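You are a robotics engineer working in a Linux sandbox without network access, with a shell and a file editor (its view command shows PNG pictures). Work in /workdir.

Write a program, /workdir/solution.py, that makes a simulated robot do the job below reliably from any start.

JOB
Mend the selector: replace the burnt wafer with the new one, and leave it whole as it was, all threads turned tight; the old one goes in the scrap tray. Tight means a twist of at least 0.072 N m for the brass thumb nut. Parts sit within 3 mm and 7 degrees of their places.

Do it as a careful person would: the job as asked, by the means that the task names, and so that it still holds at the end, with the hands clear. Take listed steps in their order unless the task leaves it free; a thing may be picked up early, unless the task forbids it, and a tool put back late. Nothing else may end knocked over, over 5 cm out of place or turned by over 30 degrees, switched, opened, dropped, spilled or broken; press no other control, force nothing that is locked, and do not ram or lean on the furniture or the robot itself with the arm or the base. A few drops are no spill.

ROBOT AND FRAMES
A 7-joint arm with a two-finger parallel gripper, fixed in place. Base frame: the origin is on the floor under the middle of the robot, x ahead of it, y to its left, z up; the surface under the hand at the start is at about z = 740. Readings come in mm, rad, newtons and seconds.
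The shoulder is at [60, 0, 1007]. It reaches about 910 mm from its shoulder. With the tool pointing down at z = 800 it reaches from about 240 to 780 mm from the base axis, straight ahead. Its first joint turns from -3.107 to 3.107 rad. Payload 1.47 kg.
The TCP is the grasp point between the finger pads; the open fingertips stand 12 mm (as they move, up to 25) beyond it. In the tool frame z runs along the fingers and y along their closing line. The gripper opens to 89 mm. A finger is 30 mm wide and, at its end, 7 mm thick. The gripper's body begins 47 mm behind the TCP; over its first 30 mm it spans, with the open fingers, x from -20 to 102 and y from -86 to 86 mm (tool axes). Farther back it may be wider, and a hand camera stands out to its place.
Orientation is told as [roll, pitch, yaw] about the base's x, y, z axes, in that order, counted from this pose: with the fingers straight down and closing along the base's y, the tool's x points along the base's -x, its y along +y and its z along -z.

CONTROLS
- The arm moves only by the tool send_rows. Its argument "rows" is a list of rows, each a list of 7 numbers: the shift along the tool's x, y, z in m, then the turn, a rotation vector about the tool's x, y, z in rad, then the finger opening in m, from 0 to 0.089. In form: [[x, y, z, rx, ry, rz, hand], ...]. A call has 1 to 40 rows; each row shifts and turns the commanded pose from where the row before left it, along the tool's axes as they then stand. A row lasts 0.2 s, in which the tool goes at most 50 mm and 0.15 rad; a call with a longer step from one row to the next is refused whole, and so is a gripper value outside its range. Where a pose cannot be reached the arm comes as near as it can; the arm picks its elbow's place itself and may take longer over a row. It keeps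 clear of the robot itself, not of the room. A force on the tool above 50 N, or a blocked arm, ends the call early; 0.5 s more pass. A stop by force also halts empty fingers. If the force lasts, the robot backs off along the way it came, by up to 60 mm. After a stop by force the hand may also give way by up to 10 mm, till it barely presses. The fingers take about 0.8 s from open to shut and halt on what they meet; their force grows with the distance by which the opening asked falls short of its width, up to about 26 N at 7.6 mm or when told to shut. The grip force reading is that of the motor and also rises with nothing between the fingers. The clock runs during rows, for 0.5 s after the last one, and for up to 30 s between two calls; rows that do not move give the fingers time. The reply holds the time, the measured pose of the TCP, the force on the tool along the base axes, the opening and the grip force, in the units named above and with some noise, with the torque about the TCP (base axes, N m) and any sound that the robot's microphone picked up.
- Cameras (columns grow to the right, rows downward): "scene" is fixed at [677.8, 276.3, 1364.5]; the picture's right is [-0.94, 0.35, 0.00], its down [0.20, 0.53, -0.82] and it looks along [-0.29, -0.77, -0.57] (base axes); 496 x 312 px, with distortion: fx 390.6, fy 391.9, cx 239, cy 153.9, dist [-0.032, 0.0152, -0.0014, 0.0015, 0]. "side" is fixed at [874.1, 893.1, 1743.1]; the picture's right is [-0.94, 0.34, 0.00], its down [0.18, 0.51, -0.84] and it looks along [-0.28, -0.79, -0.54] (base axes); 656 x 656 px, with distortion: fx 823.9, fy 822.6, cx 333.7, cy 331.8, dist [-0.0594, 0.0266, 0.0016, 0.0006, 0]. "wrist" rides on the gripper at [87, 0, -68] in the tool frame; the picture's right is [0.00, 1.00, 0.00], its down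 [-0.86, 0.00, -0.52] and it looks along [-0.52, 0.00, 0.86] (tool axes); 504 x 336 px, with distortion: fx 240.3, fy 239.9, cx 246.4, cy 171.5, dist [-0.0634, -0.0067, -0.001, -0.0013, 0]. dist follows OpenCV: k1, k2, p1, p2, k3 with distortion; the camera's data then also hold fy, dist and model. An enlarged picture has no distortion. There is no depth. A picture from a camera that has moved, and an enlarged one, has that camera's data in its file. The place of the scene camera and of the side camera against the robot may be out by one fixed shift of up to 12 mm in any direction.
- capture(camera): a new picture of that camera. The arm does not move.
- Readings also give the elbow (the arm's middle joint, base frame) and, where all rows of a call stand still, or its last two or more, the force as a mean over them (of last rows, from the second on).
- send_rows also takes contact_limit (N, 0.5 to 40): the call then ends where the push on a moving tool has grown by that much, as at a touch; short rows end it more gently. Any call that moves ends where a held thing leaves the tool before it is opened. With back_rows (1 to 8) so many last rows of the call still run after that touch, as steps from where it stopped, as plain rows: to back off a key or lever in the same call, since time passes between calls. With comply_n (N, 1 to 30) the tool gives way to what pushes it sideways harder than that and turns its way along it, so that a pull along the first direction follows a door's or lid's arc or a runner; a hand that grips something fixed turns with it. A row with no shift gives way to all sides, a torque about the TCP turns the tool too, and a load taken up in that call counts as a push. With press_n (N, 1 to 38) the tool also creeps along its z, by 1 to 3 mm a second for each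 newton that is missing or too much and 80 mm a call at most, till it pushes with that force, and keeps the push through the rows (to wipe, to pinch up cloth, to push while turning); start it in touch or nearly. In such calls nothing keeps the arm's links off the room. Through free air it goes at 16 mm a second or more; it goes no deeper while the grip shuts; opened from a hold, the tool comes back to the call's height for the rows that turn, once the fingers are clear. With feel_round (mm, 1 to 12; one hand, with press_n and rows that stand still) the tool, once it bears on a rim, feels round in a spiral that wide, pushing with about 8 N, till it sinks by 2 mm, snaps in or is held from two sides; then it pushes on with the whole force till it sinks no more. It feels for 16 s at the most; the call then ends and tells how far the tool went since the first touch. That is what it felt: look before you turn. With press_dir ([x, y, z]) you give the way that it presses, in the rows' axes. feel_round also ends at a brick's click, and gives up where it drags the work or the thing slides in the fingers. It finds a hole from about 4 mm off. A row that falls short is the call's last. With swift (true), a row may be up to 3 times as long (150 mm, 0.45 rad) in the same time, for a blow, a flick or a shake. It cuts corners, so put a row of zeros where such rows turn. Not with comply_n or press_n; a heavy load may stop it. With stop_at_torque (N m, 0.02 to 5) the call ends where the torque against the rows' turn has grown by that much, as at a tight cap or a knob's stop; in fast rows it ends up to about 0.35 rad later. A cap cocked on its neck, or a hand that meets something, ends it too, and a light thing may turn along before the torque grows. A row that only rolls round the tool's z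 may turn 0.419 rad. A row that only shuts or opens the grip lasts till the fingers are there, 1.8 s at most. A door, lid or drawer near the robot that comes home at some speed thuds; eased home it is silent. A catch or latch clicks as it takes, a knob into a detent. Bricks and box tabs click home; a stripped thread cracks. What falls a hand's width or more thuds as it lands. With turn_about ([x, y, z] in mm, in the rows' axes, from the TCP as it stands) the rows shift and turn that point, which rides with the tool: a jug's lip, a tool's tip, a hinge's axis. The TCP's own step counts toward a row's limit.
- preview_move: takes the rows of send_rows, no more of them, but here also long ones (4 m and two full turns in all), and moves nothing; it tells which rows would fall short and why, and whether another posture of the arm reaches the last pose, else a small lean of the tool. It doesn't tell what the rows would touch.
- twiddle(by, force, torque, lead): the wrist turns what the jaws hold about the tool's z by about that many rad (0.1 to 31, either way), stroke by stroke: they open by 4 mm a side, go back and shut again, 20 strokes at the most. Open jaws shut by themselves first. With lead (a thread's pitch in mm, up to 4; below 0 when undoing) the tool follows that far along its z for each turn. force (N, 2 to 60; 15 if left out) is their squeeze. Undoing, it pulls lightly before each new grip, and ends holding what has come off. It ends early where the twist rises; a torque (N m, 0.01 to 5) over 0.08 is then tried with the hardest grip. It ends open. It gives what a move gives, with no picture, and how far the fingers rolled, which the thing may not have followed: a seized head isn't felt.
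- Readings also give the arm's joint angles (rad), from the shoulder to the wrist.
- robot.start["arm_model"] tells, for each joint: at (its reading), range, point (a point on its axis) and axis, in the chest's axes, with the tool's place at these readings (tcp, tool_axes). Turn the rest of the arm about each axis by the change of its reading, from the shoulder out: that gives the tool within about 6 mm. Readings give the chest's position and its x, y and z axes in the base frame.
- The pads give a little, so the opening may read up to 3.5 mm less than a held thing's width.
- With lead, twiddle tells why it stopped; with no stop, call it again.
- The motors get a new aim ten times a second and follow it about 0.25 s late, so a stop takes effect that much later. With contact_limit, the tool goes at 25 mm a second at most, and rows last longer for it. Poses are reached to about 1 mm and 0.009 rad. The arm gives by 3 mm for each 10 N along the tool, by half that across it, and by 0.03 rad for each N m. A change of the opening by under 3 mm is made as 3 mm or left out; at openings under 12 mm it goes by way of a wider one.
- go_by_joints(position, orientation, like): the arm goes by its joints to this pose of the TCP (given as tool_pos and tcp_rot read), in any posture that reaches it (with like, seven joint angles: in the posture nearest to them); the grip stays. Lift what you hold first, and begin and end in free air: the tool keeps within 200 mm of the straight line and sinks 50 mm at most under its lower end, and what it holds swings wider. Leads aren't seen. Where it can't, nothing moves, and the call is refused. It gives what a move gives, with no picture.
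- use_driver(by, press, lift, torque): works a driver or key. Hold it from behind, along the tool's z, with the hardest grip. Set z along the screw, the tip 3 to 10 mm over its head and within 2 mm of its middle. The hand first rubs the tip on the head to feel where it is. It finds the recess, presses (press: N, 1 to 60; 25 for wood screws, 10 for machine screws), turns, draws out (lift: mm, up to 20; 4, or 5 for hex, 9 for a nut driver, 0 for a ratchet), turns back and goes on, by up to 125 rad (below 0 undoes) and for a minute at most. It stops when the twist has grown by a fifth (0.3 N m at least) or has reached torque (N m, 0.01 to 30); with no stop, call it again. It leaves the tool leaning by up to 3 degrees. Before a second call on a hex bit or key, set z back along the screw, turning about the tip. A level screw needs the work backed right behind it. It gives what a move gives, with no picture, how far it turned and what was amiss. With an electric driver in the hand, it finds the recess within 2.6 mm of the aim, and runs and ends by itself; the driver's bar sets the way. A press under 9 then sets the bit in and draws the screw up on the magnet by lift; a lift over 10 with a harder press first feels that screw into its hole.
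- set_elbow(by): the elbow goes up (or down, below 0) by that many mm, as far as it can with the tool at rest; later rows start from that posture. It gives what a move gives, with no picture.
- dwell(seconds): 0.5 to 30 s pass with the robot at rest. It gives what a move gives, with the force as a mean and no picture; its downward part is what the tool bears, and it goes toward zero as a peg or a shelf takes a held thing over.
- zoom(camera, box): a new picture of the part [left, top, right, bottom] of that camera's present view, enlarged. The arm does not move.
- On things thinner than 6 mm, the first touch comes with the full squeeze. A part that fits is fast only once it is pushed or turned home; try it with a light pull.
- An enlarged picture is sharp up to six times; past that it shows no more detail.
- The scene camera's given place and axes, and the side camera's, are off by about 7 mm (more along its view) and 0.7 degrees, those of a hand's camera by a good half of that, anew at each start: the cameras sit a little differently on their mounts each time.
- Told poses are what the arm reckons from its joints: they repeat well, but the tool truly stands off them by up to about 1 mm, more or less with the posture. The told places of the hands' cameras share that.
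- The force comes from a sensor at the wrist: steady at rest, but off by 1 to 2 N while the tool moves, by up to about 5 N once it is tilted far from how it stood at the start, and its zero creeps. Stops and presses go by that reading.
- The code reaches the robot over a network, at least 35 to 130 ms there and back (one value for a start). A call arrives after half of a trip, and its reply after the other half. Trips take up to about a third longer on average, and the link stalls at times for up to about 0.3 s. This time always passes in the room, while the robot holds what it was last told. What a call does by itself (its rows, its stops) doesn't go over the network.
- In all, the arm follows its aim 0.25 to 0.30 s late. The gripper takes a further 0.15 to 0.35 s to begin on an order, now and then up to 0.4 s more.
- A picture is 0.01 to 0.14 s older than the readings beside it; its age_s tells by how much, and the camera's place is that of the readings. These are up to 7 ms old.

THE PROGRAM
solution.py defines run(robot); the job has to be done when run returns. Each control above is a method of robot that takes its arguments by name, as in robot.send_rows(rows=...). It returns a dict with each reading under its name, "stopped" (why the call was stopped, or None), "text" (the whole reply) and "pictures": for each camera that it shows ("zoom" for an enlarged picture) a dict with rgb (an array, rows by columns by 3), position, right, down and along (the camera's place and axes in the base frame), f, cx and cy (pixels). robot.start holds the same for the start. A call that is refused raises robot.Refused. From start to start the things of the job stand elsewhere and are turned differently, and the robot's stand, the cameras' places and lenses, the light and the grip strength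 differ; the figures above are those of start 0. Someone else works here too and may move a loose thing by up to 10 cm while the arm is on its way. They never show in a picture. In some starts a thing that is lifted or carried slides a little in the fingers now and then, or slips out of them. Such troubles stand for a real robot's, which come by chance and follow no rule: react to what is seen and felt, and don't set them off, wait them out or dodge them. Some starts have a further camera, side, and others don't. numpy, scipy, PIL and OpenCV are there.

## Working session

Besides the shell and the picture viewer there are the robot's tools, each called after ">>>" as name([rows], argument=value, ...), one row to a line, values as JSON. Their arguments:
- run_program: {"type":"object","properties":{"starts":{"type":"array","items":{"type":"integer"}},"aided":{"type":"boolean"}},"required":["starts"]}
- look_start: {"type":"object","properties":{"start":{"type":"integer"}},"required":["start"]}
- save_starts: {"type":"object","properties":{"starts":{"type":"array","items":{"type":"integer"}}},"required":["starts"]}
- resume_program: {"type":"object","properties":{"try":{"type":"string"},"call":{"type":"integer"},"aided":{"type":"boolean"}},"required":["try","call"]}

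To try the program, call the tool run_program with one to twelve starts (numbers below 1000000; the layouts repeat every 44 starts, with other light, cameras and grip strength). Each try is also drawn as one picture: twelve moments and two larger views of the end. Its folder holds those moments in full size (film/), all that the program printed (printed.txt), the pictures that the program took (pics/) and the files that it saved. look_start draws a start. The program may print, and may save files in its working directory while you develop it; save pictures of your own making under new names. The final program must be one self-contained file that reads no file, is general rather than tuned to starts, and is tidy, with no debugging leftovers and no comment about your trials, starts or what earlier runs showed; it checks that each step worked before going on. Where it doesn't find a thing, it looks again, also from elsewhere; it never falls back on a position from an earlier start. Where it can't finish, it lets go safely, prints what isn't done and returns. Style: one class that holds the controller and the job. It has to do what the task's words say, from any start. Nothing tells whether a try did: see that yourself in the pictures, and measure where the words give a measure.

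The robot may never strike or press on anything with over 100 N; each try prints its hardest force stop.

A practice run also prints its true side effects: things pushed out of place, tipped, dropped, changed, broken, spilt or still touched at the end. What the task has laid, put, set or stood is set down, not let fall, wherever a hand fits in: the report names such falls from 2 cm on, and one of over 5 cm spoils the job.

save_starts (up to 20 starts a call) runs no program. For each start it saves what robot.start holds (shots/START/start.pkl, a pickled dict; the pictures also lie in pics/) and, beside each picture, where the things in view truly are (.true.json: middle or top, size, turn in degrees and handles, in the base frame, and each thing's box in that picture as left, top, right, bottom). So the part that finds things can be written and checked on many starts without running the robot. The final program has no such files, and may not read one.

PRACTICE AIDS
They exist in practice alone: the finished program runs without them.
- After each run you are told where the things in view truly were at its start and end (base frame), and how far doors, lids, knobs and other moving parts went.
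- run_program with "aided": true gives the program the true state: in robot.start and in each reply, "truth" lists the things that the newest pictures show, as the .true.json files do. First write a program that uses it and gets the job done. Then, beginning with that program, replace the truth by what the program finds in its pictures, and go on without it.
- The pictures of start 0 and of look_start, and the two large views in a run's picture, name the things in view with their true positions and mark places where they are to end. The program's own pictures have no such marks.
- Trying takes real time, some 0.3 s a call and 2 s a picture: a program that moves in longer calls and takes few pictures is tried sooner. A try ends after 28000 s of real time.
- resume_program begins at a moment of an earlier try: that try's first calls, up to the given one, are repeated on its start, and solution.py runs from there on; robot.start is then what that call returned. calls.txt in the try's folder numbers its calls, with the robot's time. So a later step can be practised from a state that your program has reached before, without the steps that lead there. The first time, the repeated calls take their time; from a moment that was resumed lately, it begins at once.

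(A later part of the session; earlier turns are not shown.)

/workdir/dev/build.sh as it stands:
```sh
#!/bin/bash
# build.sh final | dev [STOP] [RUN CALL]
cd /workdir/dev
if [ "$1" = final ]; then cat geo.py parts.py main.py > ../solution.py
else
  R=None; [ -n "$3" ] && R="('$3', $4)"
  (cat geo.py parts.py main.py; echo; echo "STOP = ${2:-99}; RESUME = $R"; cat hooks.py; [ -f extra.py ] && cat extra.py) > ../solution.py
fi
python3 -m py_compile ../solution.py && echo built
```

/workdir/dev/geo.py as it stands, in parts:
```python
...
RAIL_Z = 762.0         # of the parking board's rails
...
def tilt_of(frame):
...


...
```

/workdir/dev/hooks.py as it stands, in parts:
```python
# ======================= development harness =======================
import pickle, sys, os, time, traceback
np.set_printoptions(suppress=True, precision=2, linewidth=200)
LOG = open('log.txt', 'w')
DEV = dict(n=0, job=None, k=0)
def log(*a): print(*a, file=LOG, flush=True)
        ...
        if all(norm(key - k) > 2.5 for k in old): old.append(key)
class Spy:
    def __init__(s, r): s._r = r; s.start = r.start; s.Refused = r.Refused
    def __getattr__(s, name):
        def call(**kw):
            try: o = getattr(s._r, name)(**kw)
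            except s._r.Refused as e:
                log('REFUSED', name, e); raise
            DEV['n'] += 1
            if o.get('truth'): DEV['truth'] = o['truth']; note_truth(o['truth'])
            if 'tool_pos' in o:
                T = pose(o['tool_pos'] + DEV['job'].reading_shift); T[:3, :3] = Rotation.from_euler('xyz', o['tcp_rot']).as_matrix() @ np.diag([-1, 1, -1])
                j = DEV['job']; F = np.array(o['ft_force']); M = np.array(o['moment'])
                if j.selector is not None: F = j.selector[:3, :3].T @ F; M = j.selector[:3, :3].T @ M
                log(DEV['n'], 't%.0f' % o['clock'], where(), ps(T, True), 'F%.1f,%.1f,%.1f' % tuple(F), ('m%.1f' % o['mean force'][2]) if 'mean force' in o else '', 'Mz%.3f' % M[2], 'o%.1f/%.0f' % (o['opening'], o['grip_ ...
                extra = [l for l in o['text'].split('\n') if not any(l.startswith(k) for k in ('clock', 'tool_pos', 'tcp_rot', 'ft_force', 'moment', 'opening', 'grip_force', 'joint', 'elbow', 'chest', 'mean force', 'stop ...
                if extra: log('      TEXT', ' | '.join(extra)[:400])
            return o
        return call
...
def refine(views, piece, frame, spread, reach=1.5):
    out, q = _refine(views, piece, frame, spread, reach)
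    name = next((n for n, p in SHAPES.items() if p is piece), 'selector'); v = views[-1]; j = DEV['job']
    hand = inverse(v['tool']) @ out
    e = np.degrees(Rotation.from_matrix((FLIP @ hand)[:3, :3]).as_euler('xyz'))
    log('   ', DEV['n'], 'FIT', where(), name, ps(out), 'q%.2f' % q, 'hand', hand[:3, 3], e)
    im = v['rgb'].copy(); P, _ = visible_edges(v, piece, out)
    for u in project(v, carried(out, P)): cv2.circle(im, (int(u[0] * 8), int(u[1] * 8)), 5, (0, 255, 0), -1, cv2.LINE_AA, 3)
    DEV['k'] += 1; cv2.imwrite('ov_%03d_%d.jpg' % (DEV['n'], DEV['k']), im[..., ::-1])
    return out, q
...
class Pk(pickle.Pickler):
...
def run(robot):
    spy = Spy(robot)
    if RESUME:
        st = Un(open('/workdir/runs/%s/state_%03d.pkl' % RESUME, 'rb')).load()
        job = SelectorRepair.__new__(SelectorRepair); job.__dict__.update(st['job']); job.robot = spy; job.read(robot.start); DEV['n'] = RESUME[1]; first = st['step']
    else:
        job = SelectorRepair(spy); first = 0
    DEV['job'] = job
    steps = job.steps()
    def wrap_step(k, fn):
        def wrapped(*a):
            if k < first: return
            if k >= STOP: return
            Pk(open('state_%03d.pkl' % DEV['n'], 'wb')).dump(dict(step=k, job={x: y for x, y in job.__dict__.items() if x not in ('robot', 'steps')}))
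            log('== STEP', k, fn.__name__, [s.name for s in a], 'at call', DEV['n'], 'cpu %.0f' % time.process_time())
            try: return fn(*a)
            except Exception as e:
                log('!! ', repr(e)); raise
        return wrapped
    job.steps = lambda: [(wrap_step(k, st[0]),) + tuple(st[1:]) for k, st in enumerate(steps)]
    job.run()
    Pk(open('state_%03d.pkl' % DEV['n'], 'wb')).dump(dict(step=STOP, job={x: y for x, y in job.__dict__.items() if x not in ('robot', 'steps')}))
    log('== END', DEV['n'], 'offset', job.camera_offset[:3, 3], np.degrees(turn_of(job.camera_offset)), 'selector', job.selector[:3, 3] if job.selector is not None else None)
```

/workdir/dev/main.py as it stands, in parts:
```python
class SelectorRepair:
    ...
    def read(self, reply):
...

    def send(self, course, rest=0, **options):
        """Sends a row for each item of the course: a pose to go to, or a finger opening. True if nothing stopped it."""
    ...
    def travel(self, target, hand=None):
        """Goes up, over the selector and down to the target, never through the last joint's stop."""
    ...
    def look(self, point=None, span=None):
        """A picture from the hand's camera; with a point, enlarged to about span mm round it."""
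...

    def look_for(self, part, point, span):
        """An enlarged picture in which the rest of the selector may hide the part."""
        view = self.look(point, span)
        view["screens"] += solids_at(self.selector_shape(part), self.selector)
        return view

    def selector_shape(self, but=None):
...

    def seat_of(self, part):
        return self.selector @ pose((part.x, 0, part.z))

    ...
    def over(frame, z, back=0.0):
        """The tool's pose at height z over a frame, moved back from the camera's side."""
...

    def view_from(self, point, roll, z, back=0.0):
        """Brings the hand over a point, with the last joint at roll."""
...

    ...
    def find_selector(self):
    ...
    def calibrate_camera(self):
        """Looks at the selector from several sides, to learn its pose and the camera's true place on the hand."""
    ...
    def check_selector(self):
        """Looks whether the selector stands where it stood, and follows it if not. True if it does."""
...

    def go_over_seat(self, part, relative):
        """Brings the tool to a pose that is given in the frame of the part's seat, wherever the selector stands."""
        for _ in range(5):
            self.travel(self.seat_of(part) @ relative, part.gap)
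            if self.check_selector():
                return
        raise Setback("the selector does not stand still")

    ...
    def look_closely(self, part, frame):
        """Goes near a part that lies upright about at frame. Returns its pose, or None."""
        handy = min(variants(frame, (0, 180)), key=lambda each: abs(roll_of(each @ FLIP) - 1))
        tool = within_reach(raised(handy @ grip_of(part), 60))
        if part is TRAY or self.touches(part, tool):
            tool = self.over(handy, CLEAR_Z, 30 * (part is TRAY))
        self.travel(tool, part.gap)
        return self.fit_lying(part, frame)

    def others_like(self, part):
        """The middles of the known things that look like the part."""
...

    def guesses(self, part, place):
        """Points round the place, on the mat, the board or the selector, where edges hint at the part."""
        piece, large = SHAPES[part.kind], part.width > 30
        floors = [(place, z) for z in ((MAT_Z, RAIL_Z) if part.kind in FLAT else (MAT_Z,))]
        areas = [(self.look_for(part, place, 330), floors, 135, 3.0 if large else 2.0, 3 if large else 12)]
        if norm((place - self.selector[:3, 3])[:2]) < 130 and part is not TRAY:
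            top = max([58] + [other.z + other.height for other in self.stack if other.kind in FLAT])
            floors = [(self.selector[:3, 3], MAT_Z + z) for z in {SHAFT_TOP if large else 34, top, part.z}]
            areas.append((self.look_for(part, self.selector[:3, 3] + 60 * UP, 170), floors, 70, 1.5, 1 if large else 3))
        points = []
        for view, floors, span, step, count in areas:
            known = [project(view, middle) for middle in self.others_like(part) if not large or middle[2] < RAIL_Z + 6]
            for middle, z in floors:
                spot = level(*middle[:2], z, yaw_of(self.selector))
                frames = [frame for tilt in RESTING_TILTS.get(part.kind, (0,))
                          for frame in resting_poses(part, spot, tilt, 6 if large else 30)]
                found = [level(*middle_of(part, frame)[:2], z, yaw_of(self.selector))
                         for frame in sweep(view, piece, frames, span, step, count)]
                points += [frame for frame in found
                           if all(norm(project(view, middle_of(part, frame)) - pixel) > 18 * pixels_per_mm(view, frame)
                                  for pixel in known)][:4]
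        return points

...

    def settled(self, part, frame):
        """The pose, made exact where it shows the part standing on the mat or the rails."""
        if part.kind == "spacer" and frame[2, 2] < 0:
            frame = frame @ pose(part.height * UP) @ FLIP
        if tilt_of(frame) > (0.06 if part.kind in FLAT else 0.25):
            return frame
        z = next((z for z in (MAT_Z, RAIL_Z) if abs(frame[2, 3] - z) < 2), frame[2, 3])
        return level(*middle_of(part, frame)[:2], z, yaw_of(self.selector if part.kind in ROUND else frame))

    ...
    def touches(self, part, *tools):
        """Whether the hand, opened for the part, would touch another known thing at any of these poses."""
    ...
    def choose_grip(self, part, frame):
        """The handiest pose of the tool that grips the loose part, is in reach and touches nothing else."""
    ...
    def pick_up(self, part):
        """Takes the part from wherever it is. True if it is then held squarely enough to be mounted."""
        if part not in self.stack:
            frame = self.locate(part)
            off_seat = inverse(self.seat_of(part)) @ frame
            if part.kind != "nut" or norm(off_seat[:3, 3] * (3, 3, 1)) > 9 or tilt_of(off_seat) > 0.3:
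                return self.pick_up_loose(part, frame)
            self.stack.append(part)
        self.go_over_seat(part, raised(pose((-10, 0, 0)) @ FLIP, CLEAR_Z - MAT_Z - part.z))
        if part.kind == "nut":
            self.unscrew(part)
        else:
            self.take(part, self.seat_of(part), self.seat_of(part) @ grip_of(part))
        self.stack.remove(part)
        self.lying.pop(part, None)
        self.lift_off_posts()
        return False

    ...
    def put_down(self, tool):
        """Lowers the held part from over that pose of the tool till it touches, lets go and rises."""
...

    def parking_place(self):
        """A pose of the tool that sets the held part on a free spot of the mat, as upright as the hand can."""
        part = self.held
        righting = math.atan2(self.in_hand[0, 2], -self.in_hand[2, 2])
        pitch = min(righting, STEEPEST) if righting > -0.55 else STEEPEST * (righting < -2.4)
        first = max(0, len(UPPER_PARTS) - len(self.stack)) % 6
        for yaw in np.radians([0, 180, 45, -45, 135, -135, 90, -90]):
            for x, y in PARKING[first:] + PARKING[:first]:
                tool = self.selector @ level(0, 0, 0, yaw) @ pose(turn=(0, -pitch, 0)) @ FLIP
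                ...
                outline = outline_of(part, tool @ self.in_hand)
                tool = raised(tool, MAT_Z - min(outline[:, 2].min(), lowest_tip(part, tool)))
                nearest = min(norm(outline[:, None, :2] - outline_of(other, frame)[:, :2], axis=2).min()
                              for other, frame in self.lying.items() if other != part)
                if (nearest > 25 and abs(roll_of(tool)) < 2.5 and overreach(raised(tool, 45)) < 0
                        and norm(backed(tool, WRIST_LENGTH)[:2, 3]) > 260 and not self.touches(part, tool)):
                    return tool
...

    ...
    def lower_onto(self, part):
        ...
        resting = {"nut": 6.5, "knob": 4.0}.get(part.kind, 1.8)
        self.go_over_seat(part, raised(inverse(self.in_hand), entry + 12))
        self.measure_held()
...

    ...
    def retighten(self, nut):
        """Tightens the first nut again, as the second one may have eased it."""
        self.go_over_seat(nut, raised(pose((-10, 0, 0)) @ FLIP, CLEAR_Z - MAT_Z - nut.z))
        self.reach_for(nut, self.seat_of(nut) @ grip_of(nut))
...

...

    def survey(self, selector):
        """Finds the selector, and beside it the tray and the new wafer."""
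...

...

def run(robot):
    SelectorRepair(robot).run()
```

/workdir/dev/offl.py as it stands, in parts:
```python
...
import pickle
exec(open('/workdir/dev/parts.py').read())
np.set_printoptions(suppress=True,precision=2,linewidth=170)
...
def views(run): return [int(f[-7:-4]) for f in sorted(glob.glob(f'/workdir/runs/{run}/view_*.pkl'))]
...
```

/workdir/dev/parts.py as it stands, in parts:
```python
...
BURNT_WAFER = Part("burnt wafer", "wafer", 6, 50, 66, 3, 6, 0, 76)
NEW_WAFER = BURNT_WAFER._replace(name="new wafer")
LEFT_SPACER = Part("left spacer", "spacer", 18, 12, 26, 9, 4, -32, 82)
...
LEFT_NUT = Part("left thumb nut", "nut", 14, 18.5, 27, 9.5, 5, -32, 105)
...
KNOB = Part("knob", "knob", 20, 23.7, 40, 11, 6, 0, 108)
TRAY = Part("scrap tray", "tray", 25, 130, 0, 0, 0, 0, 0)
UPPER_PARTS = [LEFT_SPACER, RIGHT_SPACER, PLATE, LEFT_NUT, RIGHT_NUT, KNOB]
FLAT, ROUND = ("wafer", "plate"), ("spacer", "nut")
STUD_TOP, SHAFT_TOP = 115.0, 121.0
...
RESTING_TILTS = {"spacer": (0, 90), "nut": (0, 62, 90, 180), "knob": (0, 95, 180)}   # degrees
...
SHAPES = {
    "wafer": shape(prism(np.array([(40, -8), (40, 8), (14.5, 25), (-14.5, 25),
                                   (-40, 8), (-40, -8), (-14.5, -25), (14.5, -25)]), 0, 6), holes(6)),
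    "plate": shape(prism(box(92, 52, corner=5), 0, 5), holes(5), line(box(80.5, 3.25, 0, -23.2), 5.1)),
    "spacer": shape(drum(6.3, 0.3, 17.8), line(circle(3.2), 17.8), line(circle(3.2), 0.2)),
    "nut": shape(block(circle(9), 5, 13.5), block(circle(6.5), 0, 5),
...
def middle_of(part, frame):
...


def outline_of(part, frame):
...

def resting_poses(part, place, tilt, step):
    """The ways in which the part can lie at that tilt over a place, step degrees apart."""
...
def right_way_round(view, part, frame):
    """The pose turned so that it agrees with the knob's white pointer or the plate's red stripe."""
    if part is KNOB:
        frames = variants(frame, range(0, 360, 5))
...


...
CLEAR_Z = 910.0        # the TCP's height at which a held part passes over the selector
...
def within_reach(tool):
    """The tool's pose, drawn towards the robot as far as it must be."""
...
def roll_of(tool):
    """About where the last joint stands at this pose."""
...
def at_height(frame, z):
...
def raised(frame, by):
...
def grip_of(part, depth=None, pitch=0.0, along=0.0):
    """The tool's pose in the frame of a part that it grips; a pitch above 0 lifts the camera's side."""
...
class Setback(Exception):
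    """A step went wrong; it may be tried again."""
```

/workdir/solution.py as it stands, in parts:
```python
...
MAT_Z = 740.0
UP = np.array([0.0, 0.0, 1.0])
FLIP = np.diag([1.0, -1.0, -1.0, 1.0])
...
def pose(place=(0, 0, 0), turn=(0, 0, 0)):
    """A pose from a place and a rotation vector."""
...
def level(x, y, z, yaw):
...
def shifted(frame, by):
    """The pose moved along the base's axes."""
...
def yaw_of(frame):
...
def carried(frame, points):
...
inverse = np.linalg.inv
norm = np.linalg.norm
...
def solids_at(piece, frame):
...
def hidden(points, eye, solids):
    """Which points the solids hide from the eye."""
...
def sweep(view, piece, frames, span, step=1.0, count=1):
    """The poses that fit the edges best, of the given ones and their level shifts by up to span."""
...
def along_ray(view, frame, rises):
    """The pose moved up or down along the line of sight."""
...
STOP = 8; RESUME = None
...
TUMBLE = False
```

```bash
cd /workdir/dev && python3 - <<'EOF'
s=open('main.py').read()
def swap(start,end,new):
    global s
    a=s.index(start); b=s.index(end,a); s=s[:a]+new+s[b:]
def rep(a,b):
    global s
    assert s.count(a)==1,(a,s.count(a)); s=s.replace(a,b)
rep('''        tool = within_reach(raised(handy @ grip_of(part), 60))
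        if part is TRAY or self.touches(part, tool):
            tool = self.over(handy, CLEAR_Z, 30 * (part is TRAY))
        self.travel(tool, part.gap)
''','''        if part is TRAY:
            self.travel(self.over(handy, CLEAR_Z, 20), 89)
        else:
            tool = within_reach(raised(handy @ grip_of(part), 60))
            self.travel(self.over(handy, CLEAR_Z) if self.touches(part, tool) else tool, part.gap)
''')
rep("            self.travel(self.seat_of(part) @ relative, part.gap)","            self.travel(within_reach(self.seat_of(part) @ relative), part.gap)")
swap('    def guesses(self','    def settled(self','''    def hints(self, part, view, place, z, span, count):
        """Spots at height z round a place where the view hints at the part, leaving out what is known."""
        large = part.kind not in RESTING_TILTS
        spot = level(*place[:2], z, yaw_of(self.selector))
        frames = [frame for tilt in RESTING_TILTS.get(part.kind, (0,))
                  for frame in resting_poses(part, spot, tilt, 6 if large else 30)]
        spots = []
        for frame in sweep({**view, "screens": []}, SHAPES[part.kind], frames, span, 3.0 if large else 1.5, 40):
            middle = middle_of(part, frame)
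            corner = middle + (part.width / 4, part.width / 4, part.height / 2)
            known = any(norm((middle - other) * (1, 1, 0.6)) < 12 for other in self.others_like(part))
            at_leaflet = carried(inverse(self.selector), middle)[1] > 130 and not large
            if not (known or at_leaflet or hidden(corner[None], view["pose"][:3, 3], view["screens"])[0]):
                spots.append(shifted(spot, (middle - spot[:3, 3]) * (1, 1, 0)))
        return spots[:count]

    def likely_spots(self, part, place):
        """Where the part may lie round a place: on the mat, on the board or on the selector."""
        view = self.look_for(part)
        if part.kind in FLAT:
            spots = [spot for z in (RAIL_Z, MAT_Z) for spot in self.hints(part, view, place, z, 135, 2)]
        else:
            spots = self.hints(part, view, place, MAT_Z, 135, 3 if part is TRAY else 5)
        if part is not TRAY and norm((place - self.selector[:3, 3])[:2]) < 130:
            view = self.look_for(part, self.selector[:3, 3] + 60 * UP, 170)
            top = max([58] + [other.z + other.height for other in self.stack if other.kind in FLAT])
            floors = {(SHAFT_TOP, 45, 1) if part.kind in FLAT else (34, 72, 3), (top, 45, 1), (part.z, 36, 1)}
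            for z, span, count in floors:
                spots += self.hints(part, view, self.selector[:3, 3], MAT_Z + z, span, count)
        return spots

    def fit_resting(self, part, spot):
        """An enlarged view of a spot, with the best pose in it for each way of resting, and the best share."""
        piece = SHAPES[part.kind]
        view = self.look_for(part, middle_of(part, spot), max(70, 1.5 * part.width + 40))
        doubt = (3, 3, 0, 0, 0, 0.1) if part is TRAY else (3, 3, 3, 0.05, 0.05, 0.1)
        fits = []
        for tilt in RESTING_TILTS.get(part.kind, (0,)):
            frame = sweep(view, piece, resting_poses(part, spot, tilt, 15 if part.kind in RESTING_TILTS else 3), 7)[0]
            fits.append(refine([view], piece, right_way_round(view, part, frame), doubt))
        return view, [frame for frame, _ in fits], max(share for _, share in fits)

    def confirm(self, part, first, frames):
        """Looks from another side. Returns that one of the poses on which both views agree best, or None."""
        piece, middle = SHAPES[part.kind], middle_of(part, frames[0])
        seen_from = roll_of(first["tool"])
        self.view_from(middle, seen_from - math.copysign(1.3, seen_from), max(CLEAR_Z, middle[2] + 90))
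        second = self.look_for(part, middle, max(90, 2 * part.width + 20))
        fits = []
        for frame in frames:
            frame = sweep(second, piece, along_ray(first, frame, np.arange(-27, 28, 1.5)), 2)[0]
            frame = refine([first, second], piece, frame, (3, 3, 3, 0.15, 0.15, 0.15))[0]
            shares = [refine([view], piece, frame, (0.2, 0.2, 0.2, 0, 0, 0.03), 0.5)[1] for view in (first, second)]
            fits.append((frame, (min(shares) + sum(shares)) / 3))
        frame, share = max(fits, key=lambda fit: fit[1])
        middle = middle_of(part, frame)
        known = any(norm(middle - other) < 10 for other in self.others_like(part))
        return right_way_round(second, part, frame) if share > 0.45 and middle[2] > MAT_Z - 2 and not known else None

    def search(self, part, around):
        """Looks for a loose thing round a place, from one side after another, and then farther afield."""
        stands = [(around, roll) for roll in (1.57, 0.2, -1.57)]
        stands += [(carried(self.selector, np.array([x, y, 0])), roll)
                   for x, y, roll in ((0, -170, 1.57), (0, 0, 0), (190, -90, 1.57), (-190, -90, 1.57),
                                      (0, 40, -1.57), (190, 60, 0), (-190, 60, 0))]
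        for point, roll in stands:
            place = np.array([*point[:2], MAT_Z])
            self.view_from(place, roll, CLEAR_Z + 10 if self.held or part.kind in RESTING_TILTS else 960, 10)
            looks = [self.fit_resting(part, spot) for spot in self.likely_spots(part, place)]
            for view, frames, share in sorted(looks, key=lambda look: -look[2])[:3]:
                if share > 0.48:
                    frame = frames[0] if part is TRAY else self.confirm(part, view, frames)
                    if frame is not None:
                        return self.settled(part, frame)
        raise Setback(f"the {part.name} was not found")

''')
rep('''    def look_for(self, part, point, span):
        """An enlarged picture in which''','''    def look_for(self, part, point=None, span=None):
        """A picture in which''')
rep('''            self.stack.append(part)
        self.go_over_seat(part, raised(pose((-10, 0, 0)) @ FLIP, CLEAR_Z - MAT_Z - part.z))
''','''            self.count_as_mounted(part)
        self.go_over_seat(part)
''')
rep('''        self.lying.pop(part, None)
''','')
rep('''        self.stack.append(part)
        del self.lying[part]
''','''        self.count_as_mounted(part)
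''')
rep('''    def seat_of(self, part):''','''    def count_as_mounted(self, part):
        self.stack.append(part)
        del self.lying[part]

    def seat_of(self, part):''')
rep("        self.go_over_seat(nut, raised(pose((-10, 0, 0)) @ FLIP, CLEAR_Z - MAT_Z - nut.z))","        self.go_over_seat(nut)")
swap('    def go_over_seat(','            if self.check_selector():','''    def go_over_seat(self, part, height=None):
        """Brings the hand over the part's seat, wherever the selector stands; with a height, the held part."""
        for _ in range(5):
            seat = self.seat_of(part)
            tool = self.over(seat, CLEAR_Z, 10) if height is None else raised(seat @ inverse(self.in_hand), height)
            self.travel(tool, part.gap)
''')
rep("self.go_over_seat(part, raised(inverse(self.in_hand), entry + 12))","self.go_over_seat(part, entry + 12)")
rep('''                nearest = min(norm(outline[:, None, :2] - outline_of(other, frame)[:, :2], axis=2).min()
                              for other, frame in self.lying.items() if other != part)
                if (nearest > 25 and''','''                free = all(norm(outline[:, None, :2] - outline_of(other, frame)[:, :2], axis=2).min() > 25
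                           and norm((tool - frame)[:2, 3]) > 0.6 * other.width
                           for other, frame in self.lying.items() if other != part)
                if (free and''')
swap('    def survey(self','def run(robot)','''    def survey(self):
        """Finds the selector, and beside it the tray and the new wafer."""
        self.find_selector()
        self.calibrate_camera()
        for part, side in ((TRAY, (-200, -20, 0)), (NEW_WAFER, (215, -85, 0))):
            self.lying[part] = self.search(part, carried(self.selector, np.array(side)))

    def withdraw(self):
        """Sets down whatever is still held, and takes the open hand clear."""
        if self.held:
            self.put_down(self.parking_place())
        self.send([max(self.hand, min(self.opening + 8, 89))])
        self.travel(within_reach(at_height(self.aim, max(CLEAR_Z + 50, self.aim[2, 3]))))
        self.send([89])

    def steps(self):
        """The job, as what is to be done, the method that does it, and its part."""
        return ([("find the things", self.survey)]
                + [(f"take off the {part.name}", self.remove, part) for part in reversed(UPPER_PARTS)]
                + [("lay the burnt wafer in the tray", self.scrap, BURNT_WAFER)]
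                + [(f"mount the {part.name}", self.install, part) for part in [NEW_WAFER] + UPPER_PARTS[:-1]]
                + [("tighten the left thumb nut again", self.retighten, LEFT_NUT),
                   ("mount the knob", self.install, KNOB)])

    def persist(self, method, *arguments):
        """Does a step, and starts it again after a setback. True if it got done."""
        for _ in range(5):
            try:
                method(*arguments)
                return True
            except Setback as setback:
                print(f"Setback: {setback}.")
            except self.robot.Refused as refusal:
                print(f"Refused: {refusal}")
                self.aim = self.tool
        return False

    def run(self):
        steps, left = self.steps(), []
        for index, (_, *call) in enumerate(steps):
            if not self.persist(*call):
                left = [text for text, *_ in steps[index:]]
                break
        if not self.persist(self.withdraw):
            left.append("take the hand clear")
        print(f"Not done: {'; '.join(left)}." if left else "The selector is mended.")


''')
open('main.py','w').write(s)

p=open('parts.py').read()
p=p.replace('''    """The pose turned so that it agrees with the knob's white pointer or the plate's red stripe."""
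    if part is KNOB:''','''    """The pose turned so that it agrees with the knob's white pointer or the plate's red stripe."""
    if part is KNOB and tilt_of(frame) < 0.5:''')
open('parts.py','w').write(p)

h=open('hooks.py').read()
h=h.replace("import pickle, sys, os, time, traceback\n","import pickle, sys, os, time, traceback, threading, random, signal\n")
h=h.replace('''        def call(**kw):
            try: o = getattr(s._r, name)(**kw)
''','''        def call(**kw):
            DEV['beat'] = time.time()
            try: o = inject(s._r, kw) if name == 'send_rows' else getattr(s._r, name)(**kw)
''')
h=h.replace('''class Spy:''','''def inject(r, kw):
    j = DEV['job']; rows = np.array(kw['rows'])
    if not (j.held and len(kw) == 1 and abs(rows[:, :3]).sum() > 0.1 and DEV.get('drop') == DEV.get('step')): return r.send_rows(**kw)
    DEV['drop'] = None; rng = DEV['rng']
    k = rng.randrange(0, max(1, len(rows) - 4)); rows = rows[:k + 3]; rows[k:, 6] = (j.held.width + 8) / 1000
    if rng.random() < TUMBLE and j.held.kind not in FLAT and j.tool[2, 3] < 850:
        rows = np.array([[0, 0, -0.03, 0, 0, 0, 0]] * 2 + [[0, 0, 0, 0, 0.13, 0, 0]] * rng.randrange(6, 10) + [[0] * 6 + [0.04]] * 2)
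    r.send_rows(rows=rows.tolist()); r.send_rows(rows=[[0] * 6 + [rows[-1, 6]]] * 2)
    o = r.send_rows(rows=[[0] * 7]); o['stopped'] = 'row 1: the held thing left the tool (INJECTED); the commanded pose is now the measured one'
    log('      INJECTED DROP', j.held.name)
    return o
def watchdog():
    while True:
        time.sleep(5)
        if time.time() - DEV['t0'] > LIMIT or time.time() - DEV['beat'] > 240:
            log('!! WATCHDOG'); os._exit(3)
class Spy:''')
a=h.index("    steps = job.steps()"); b=h.index("    job.run()")
h=h[:a]+'''    DEV['t0'] = DEV['beat'] = time.time(); threading.Thread(target=watchdog, daemon=True).start()
    DEV['rng'] = rng = random.Random(int(sum(robot.start['pictures']['wrist']['rgb'].ravel()[::97].astype(int))))
    drops = rng.sample(DROP_STEPS, min(DROPS, len(DROP_STEPS)))
    steps = job.steps()
    def wrap_step(k, fn):
        def wrapped(*a):
            if k < first or k >= STOP: return
            if DEV.get('step') != k: DEV['drop'] = k if k in drops else None
            DEV['step'] = k
            Pk(open('state_%03d.pkl' % DEV['n'], 'wb')).dump(dict(step=k, job={x: y for x, y in job.__dict__.items() if x not in ('robot', 'steps')}))
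            log('== STEP', k, fn.__name__, [s.name for s in a], 'at call', DEV['n'], 'cpu %.0f real %.0f' % (time.process_time(), time.time() - DEV['t0']))
            try: return fn(*a)
            except Exception as e:
                log('!! ', repr(e), '' if isinstance(e, Setback) else traceback.format_exc()); raise
        return wrapped
    job.steps = lambda: [(st[0], wrap_step(k, st[1])) + tuple(st[2:]) for k, st in enumerate(steps)]
'''+h[b:]
h=h.replace("    im = v['rgb'].copy(); P, _","    if len(views) == 1 and spread[0] == 0.2: return out, q\n    im = v['rgb'].copy(); P, _")
open('hooks.py','w').write(h)
b=open('build.sh').read()
b=b.replace('''RESUME = $R";''','''RESUME = $R; DROPS = ${DROPS:-0}; DROP_STEPS = ${DROP_STEPS:-[1,2,3,4,5,6,7,8,9,10,11,12,13,15]}; TUMBLE = ${TUMBLE:-0}; LIMIT = ${LIMIT:-2100}";''')
open('build.sh','w').write(b)
EOF
./build.sh final && python3 -m pyflakes ../solution.py; grep -n "while" ../solution.py
cat > t11.py <<'EOF'
from offl import *
import time
exec(open('/workdir/dev/main.py').read())
PARTS = {p.name: p for p in [NEW_WAFER, BURNT_WAFER, TRAY] + UPPER_PARTS}
ims=[]
for run,name in (('022_start100','left spacer'),('022_start104','right thumb nut'),('022_start109','left thumb nut'),('022_start104','knob'),('022_start100','scale plate')):
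    v=view(run,views(run)[-1]); part=PARTS[name]
    j=SelectorRepair.__new__(SelectorRepair); j.selector=v['selector']; j.lying={PARTS[n]:f for n,f in v['lying']}; j.stack=([NEW_WAFER]+UPPER_PARTS)[:v['stack']]
    v['screens']+=solids_at(j.selector_shape(),j.selector)
    t=time.time(); spots=j.hints(part,v,carried(j.selector,np.array([0,-120,0])),MAT_Z,135,5)
    tr=[np.round(carried(inverse(j.selector),np.array(t['centre']))) for t in v['truth'] if name.split()[-1] in t['name']]
    print(run,name,'%.1fs'%(time.time()-t),[np.round((inverse(j.selector)@s)[:2,3]).tolist() for s in spots],[x[:2].tolist() for x in tr if x[2]<20])
    if part in j.lying:
        t=time.time(); tool=j.choose_grip(part,j.lying[part]); print(' grip',(inverse(j.selector)@tool)[:3,3],'%.1fs'%(time.time()-t))
# righting geometry
for part in (LEFT_SPACER,LEFT_NUT,KNOB):
  for tilt in RESTING_TILTS[part.kind]:
    for fr in resting_poses(part,j.selector@pose((-20,-100,0)),tilt,90):
        j.failed_grips=[]; t=time.time()
        try:
            tool=j.choose_grip(part,fr); j.held=part; j.in_hand=inverse(tool)@fr; pk=j.parking_place(); f2=pk@j.in_hand
            print(part.kind,tilt,'roll %.1f pitch %.0f'%(roll_of(tool),np.degrees(tilt_of(tool@FLIP))),'-> at',np.round((inverse(j.selector)@pk)[:3,3]),'roll %.1f pitch %.0f part tilt %.0f drop %.1f'%(roll_of(pk),np.degrees(tilt_of(pk@FLIP)),np.degrees(tilt_of(f2)),outline_of(part,f2)[:,2].min()-MAT_Z),'%.1fs'%(time.time()-t))
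        except Setback as e: print(part.kind,tilt,e,'%.1fs'%(time.time()-t))
EOF
sed -i "s/    v\['screens'\]+=solids_at/    j.failed_grips=[]; v['screens']+=solids_at/" t11.py; timeout 400 python3 t11.py
```

```text
built
022_start100 left spacer 1.1s [[-113.0, -151.0], [-153.0, -127.0], [38.0, -214.0], [37.0, -185.0], [-145.0, -103.0]] [[-117.0, -154.0], [85.0, -205.0]]
022_start104 right thumb nut 3.2s [[0.0, -137.0], [12.0, -127.0], [59.0, -122.0], [55.0, -147.0], [-93.0, -39.0]] [[1.0, -137.0]]
022_start109 left thumb nut 3.2s [[-88.0, -185.0], [-120.0, -100.0], [-108.0, -43.0], [-129.0, -116.0], [-112.0, -86.0]] [[-85.0, -178.0], [0.0, -134.0]]
022_start104 knob 2.1s [[62.0, -135.0], [3.0, -132.0], [-92.0, -43.0], [23.0, -58.0], [5.0, -66.0]] [[61.0, -135.0]]
 grip [  60.   -135.     30.13] 0.0s
022_start100 scale plate 1.4s [[0.0, -205.0], [-166.0, -100.0], [-115.0, -48.0], [-178.0, -108.0], [32.0, -203.0]] [[-0.0, -205.0]]
 grip [   0.   -205.     22.91] 0.0s
spacer 0 roll 2.2 pitch 0 -> at [ -85. -205.   30.] roll 1.6 pitch 0 part tilt 0 drop 0.0 0.1s
spacer 90 roll -0.1 pitch 10 -> at [ -79. -205.   29.] roll 1.5 pitch 0 part tilt 80 drop 0.0 0.1s
spacer 90 roll 1.4 pitch 30 -> at [-104. -205.   26.] roll 1.6 pitch 65 part tilt 55 drop 0.0 0.2s
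nut 0 roll 2.2 pitch 0 -> at [ -85. -205.   30.] roll 1.6 pitch 0 part tilt 0 drop 0.0 0.1s
nut 62 roll 1.5 pitch 20 -> at [ -93. -205.   34.] roll 1.6 pitch 0 part tilt 42 drop 0.0 0.2s
nut 62 roll -0.1 pitch 10 -> at [ -81. -205.   31.] roll 1.5 pitch 0 part tilt 52 drop 0.0 0.1s
nut 62 roll 1.4 pitch 30 -> at [-104. -205.   24.] roll 1.6 pitch 65 part tilt 27 drop 3.5 0.2s
nut 62 roll -0.1 pitch 10 -> at [-103. -205.   24.] roll 1.6 pitch 65 part tilt 7 drop 5.5 0.1s
nut 90 roll 1.5 pitch 20 -> at [ -93. -205.   34.] roll 1.6 pitch 0 part tilt 70 drop 0.0 0.2s
nut 90 roll -0.1 pitch 10 -> at [ -81. -205.   30.] roll 1.5 pitch 0 part tilt 80 drop 0.0 0.1s
nut 90 roll 1.4 pitch 30 -> at [-104. -205.   24.] roll 1.6 pitch 65 part tilt 55 drop 3.9 0.2s
nut 90 roll -0.1 pitch 10 -> at [-102. -205.   24.] roll 1.6 pitch 65 part tilt 35 drop 4.5 0.1s
nut 180 roll 2.2 pitch 0 -> at [ -98. -205.   28.] roll 1.6 pitch 65 part tilt 115 drop 0.0 0.1s
knob 0 roll 2.2 pitch 0 -> at [ -85. -205.   30.] roll 1.6 pitch 0 part tilt 0 drop 0.0 0.1s
knob 95 roll 1.5 pitch 20 -> at [ -98. -205.   38.] roll 1.6 pitch 0 part tilt 75 drop 0.0 0.2s
knob 95 roll -0.1 pitch 10 -> at [ -80. -205.   33.] roll 1.5 pitch 0 part tilt 85 drop 0.0 0.1s
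knob 95 roll 1.5 pitch 20 -> at [-154. -205.   24.] roll 1.7 pitch 65 part tilt 50 drop 8.4 0.2s
knob 95 roll -0.1 pitch 10 -> at [-113. -205.   25.] roll -1.5 pitch 65 part tilt 40 drop 0.0 0.1s
knob 180 roll 1.9 pitch 0 -> at [-118. -205.   31.] roll -1.5 pitch 65 part tilt 115 drop 0.0 0.1s
python3.13: No module named pyflakes
```

```bash
cd /workdir/dev && nproc && sed -i 's/15 if part.kind in RESTING_TILTS else 3), 7)\[0\]/15 if part.kind in RESTING_TILTS else 3), 9)[0]/' main.py && DROPS=1 DROP_STEPS="[1]" LIMIT=400 ./build.sh dev 2 && grep -n "while\|^STOP" ../solution.py
```

```text
2
built
1269:STOP = 2; RESUME = None; DROPS = 1; DROP_STEPS = [1]; TUMBLE = 0; LIMIT = 400
1288:    while f:
1316:    while True:
```

>>> run_program(starts=[112,113,114,115], aided=true)

```text
start 112: the program ran to its end; ended at 139 s after 96 calls; force stops 0; side effects: none; picture: runs/025_start112/film.png
truly, at the start (base frame, mm): switch spacer middle [464.0, -490.0, 783.0], turned -135.0 degrees; switch spacer middle [464.0, -490.0, 807.0], turned -135.0 degrees; green wafer middle [442.0, -513.0, 795.0], turned -135.0 degrees; new wafer middle [225.0, -591.0, 765.0], turned -158.0 degrees; scale plate middle [442.0, -513.0, 842.0], turned -135.0 degrees; brass thumb nut middle [464.0, -490.0, 852.0], turned -135.0 degrees; brass thumb nut middle [419.0, -535.0, 852.0], turned -135.0 degrees; selector knob middle [442.0, -513.0, 858.0], turned -135.0 degrees; burnt wafer middle [442.0, -513.0, 819.0], turned -135.0 degrees; scrap top [587.0, -333.0, 744.0], turned -164.0 degrees
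truly, at the end (base frame, mm): switch spacer middle [464.0, -490.0, 783.0], turned -135.0 degrees; switch spacer middle [464.0, -490.0, 807.0], turned -135.0 degrees; green wafer middle [442.0, -513.0, 795.0], turned -135.0 degrees; new wafer middle [225.0, -591.0, 765.0], turned -158.0 degrees; scale plate middle [442.0, -513.0, 842.0], turned -135.0 degrees; brass thumb nut middle [464.0, -490.0, 852.0], turned -135.0 degrees; brass thumb nut middle [419.0, -535.0, 852.0], turned -135.0 degrees; selector knob middle [349.0, -414.0, 750.0], turned 17.0 degrees; burnt wafer middle [442.0, -513.0, 819.0], turned -135.0 degrees; scrap top [587.0, -333.0, 744.0], turned -164.0 degrees; selector base middle [442.0, -513.0, 800.0], turned -135.0 degrees; scrap tray middle [587.0, -333.0, 752.0], turned -164.0 degrees; parking board middle [263.0, -684.0, 751.0], turned -158.0 degrees; selector leaflet middle [640.0, -736.0, 873.0], turned -127.0 degrees
Setback: the knob slipped out of the fingers.
The selector is mended.

start 113: the program ran to its end; ended at 126 s after 87 calls; force stops 0; side effects: none; picture: runs/025_start113/film.png
truly, at the start (base frame, mm): switch spacer middle [465.0, -561.0, 783.0], turned -135.0 degrees; switch spacer middle [465.0, -561.0, 807.0], turned -135.0 degrees; switch spacer middle [419.0, -606.0, 807.0], turned -135.0 degrees; switch spacer middle [465.0, -561.0, 831.0], turned -135.0 degrees; switch spacer middle [419.0, -606.0, 831.0], turned -135.0 degrees; green wafer middle [442.0, -583.0, 795.0], turned -135.0 degrees; new wafer middle [242.0, -734.0, 765.0], turned -134.0 degrees; scale plate middle [442.0, -583.0, 842.0], turned -135.0 degrees; brass thumb nut middle [465.0, -561.0, 852.0],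 turned -135.0 degrees; brass thumb nut middle [419.0, -606.0, 852.0], turned -135.0 degrees; selector knob middle [442.0, -583.0, 858.0], turned -135.0 degrees; burnt wafer middle [442.0, -583.0, 819.0], turned -135.0 degrees; scrap top [591.0, -502.0, 744.0], turned -135.0 degrees; selector base middle [442.0, -583.0, 800.0], turned -135.0 degrees; scrap tray middle [591.0, -502.0, 752.0], turned -135.0 degrees
truly, at the end (base frame, mm): switch spacer middle [465.0, -561.0, 783.0], turned -135.0 degrees; switch spacer middle [465.0, -561.0, 807.0], turned -135.0 degrees; switch spacer middle [419.0, -606.0, 807.0], turned -135.0 degrees; switch spacer middle [465.0, -561.0, 831.0], turned -135.0 degrees; switch spacer middle [419.0, -606.0, 831.0], turned -135.0 degrees; green wafer middle [442.0, -583.0, 795.0], turned -135.0 degrees; new wafer middle [242.0, -734.0, 765.0], turned -134.0 degrees; scale plate middle [442.0, -583.0, 842.0], turned -135.0 degrees; brass thumb nut middle [465.0, -561.0, 852.0], turned -135.0 degrees; brass thumb nut middle [419.0, -606.0, 852.0], turned -135.0 degrees; selector knob middle [397.0, -436.0, 753.0], turned -37.0 degrees; burnt wafer middle [442.0, -583.0, 819.0], turned -135.0 degrees; scrap top [591.0, -502.0, 744.0], turned -135.0 degrees; selector base middle [442.0, -583.0, 800.0], turned -135.0 degrees; scrap tray middle [591.0, -502.0, 752.0], turned -135.0 degrees; parking board middle [314.0, -804.0, 751.0], turned -134.0 degrees
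Setback: the knob slipped out of the fingers.
The selector is mended.

start 114: the program ran to its end; ended at 133 s after 86 calls; force stops 0; side effects: none; picture: runs/025_start114/film.png
truly, at the start (base frame, mm): switch spacer middle [429.0, -455.0, 783.0], turned -135.0 degrees; switch spacer middle [429.0, -455.0, 807.0], turned -135.0 degrees; switch spacer middle [429.0, -455.0, 831.0], turned -135.0 degrees; green wafer middle [406.0, -477.0, 795.0], turned -135.0 degrees; new wafer middle [149.0, -598.0, 765.0], turned -123.0 degrees; scale plate middle [406.0, -477.0, 842.0], turned -135.0 degrees; brass thumb nut middle [429.0, -455.0, 852.0], turned -135.0 degrees; brass thumb nut middle [384.0, -500.0, 852.0], turned -135.0 degrees; selector knob middle [406.0, -477.0, 858.0], turned -135.0 degrees; burnt wafer middle [406.0, -477.0, 819.0], turned -135.0 degrees; scrap top [565.0, -332.0, 744.0], turned -125.0 degrees
truly, at the end (base frame, mm): switch spacer middle [429.0, -455.0, 783.0], turned -135.0 degrees; switch spacer middle [429.0, -455.0, 807.0], turned -135.0 degrees; switch spacer middle [429.0, -455.0, 831.0], turned -135.0 degrees; green wafer middle [406.0, -477.0, 795.0], turned -135.0 degrees; new wafer middle [149.0, -598.0, 765.0], turned -123.0 degrees; scale plate middle [406.0, -477.0, 842.0], turned -135.0 degrees; brass thumb nut middle [429.0, -455.0, 852.0], turned -135.0 degrees; brass thumb nut middle [384.0, -500.0, 852.0], turned -135.0 degrees; selector knob middle [360.0, -340.0, 753.0], turned 130.0 degrees; burnt wafer middle [406.0, -477.0, 819.0], turned -135.0 degrees; scrap top [565.0, -332.0, 744.0], turned -125.0 degrees; selector base middle [406.0, -477.0, 800.0], turned -135.0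 degrees; scrap tray middle [565.0, -332.0, 752.0], turned -125.0 degrees; parking board middle [234.0, -652.0, 751.0], turned -123.0 degrees; selector leaflet middle [591.0, -743.0, 873.0], turned -143.0 degrees
Setback: the knob slipped out of the fingers.
Setback: the fingers did not find the knob.
The selector is mended.

start 115: the program ran to its end; ended at 95 s after 66 calls; force stops 0; side effects: none; picture: runs/025_start115/film.png
truly, at the start (base frame, mm): switch spacer middle [571.0, -455.0, 783.0], turned -135.0 degrees; switch spacer middle [571.0, -455.0, 807.0], turned -135.0 degrees; green wafer middle [548.0, -477.0, 795.0], turned -135.0 degrees; new wafer middle [364.0, -586.0, 765.0], turned -149.0 degrees; scale plate middle [548.0, -477.0, 842.0], turned -135.0 degrees; brass thumb nut middle [571.0, -455.0, 852.0], turned -135.0 degrees; brass thumb nut middle [525.0, -500.0, 852.0], turned -135.0 degrees; selector knob middle [548.0, -477.0, 858.0], turned -135.0 degrees; burnt wafer middle [548.0, -477.0, 819.0], turned -135.0 degrees; scrap top [745.0, -332.0, 744.0], turned -170.0 degrees
truly, at the end (base frame, mm): switch spacer middle [571.0, -455.0, 783.0], turned -135.0 degrees; switch spacer middle [571.0, -455.0, 807.0], turned -135.0 degrees; switch spacer middle [525.0, -500.0, 807.0], turned -135.0 degrees; green wafer middle [548.0, -477.0, 795.0], turned -135.0 degrees; new wafer middle [364.0, -586.0, 765.0], turned -149.0 degrees; scale plate middle [548.0, -477.0, 842.0], turned -135.0 degrees; brass thumb nut middle [571.0, -455.0, 852.0], turned -135.0 degrees; brass thumb nut middle [525.0, -500.0, 852.0], turned -135.0 degrees; selector knob middle [410.0, -424.0, 750.0], turned -136.0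 degrees; burnt wafer middle [548.0, -477.0, 819.0], turned -135.0 degrees; scrap top [745.0, -332.0, 744.0], turned -170.0 degrees; selector base middle [548.0, -477.0, 800.0], turned -135.0 degrees; parking board middle [415.0, -672.0, 751.0], turned -149.0 degrees; scrap tray middle [745.0, -332.0, 752.0], turned -170.0 degrees
Setback: the knob slipped out of the fingers.
The selector is mended.
```

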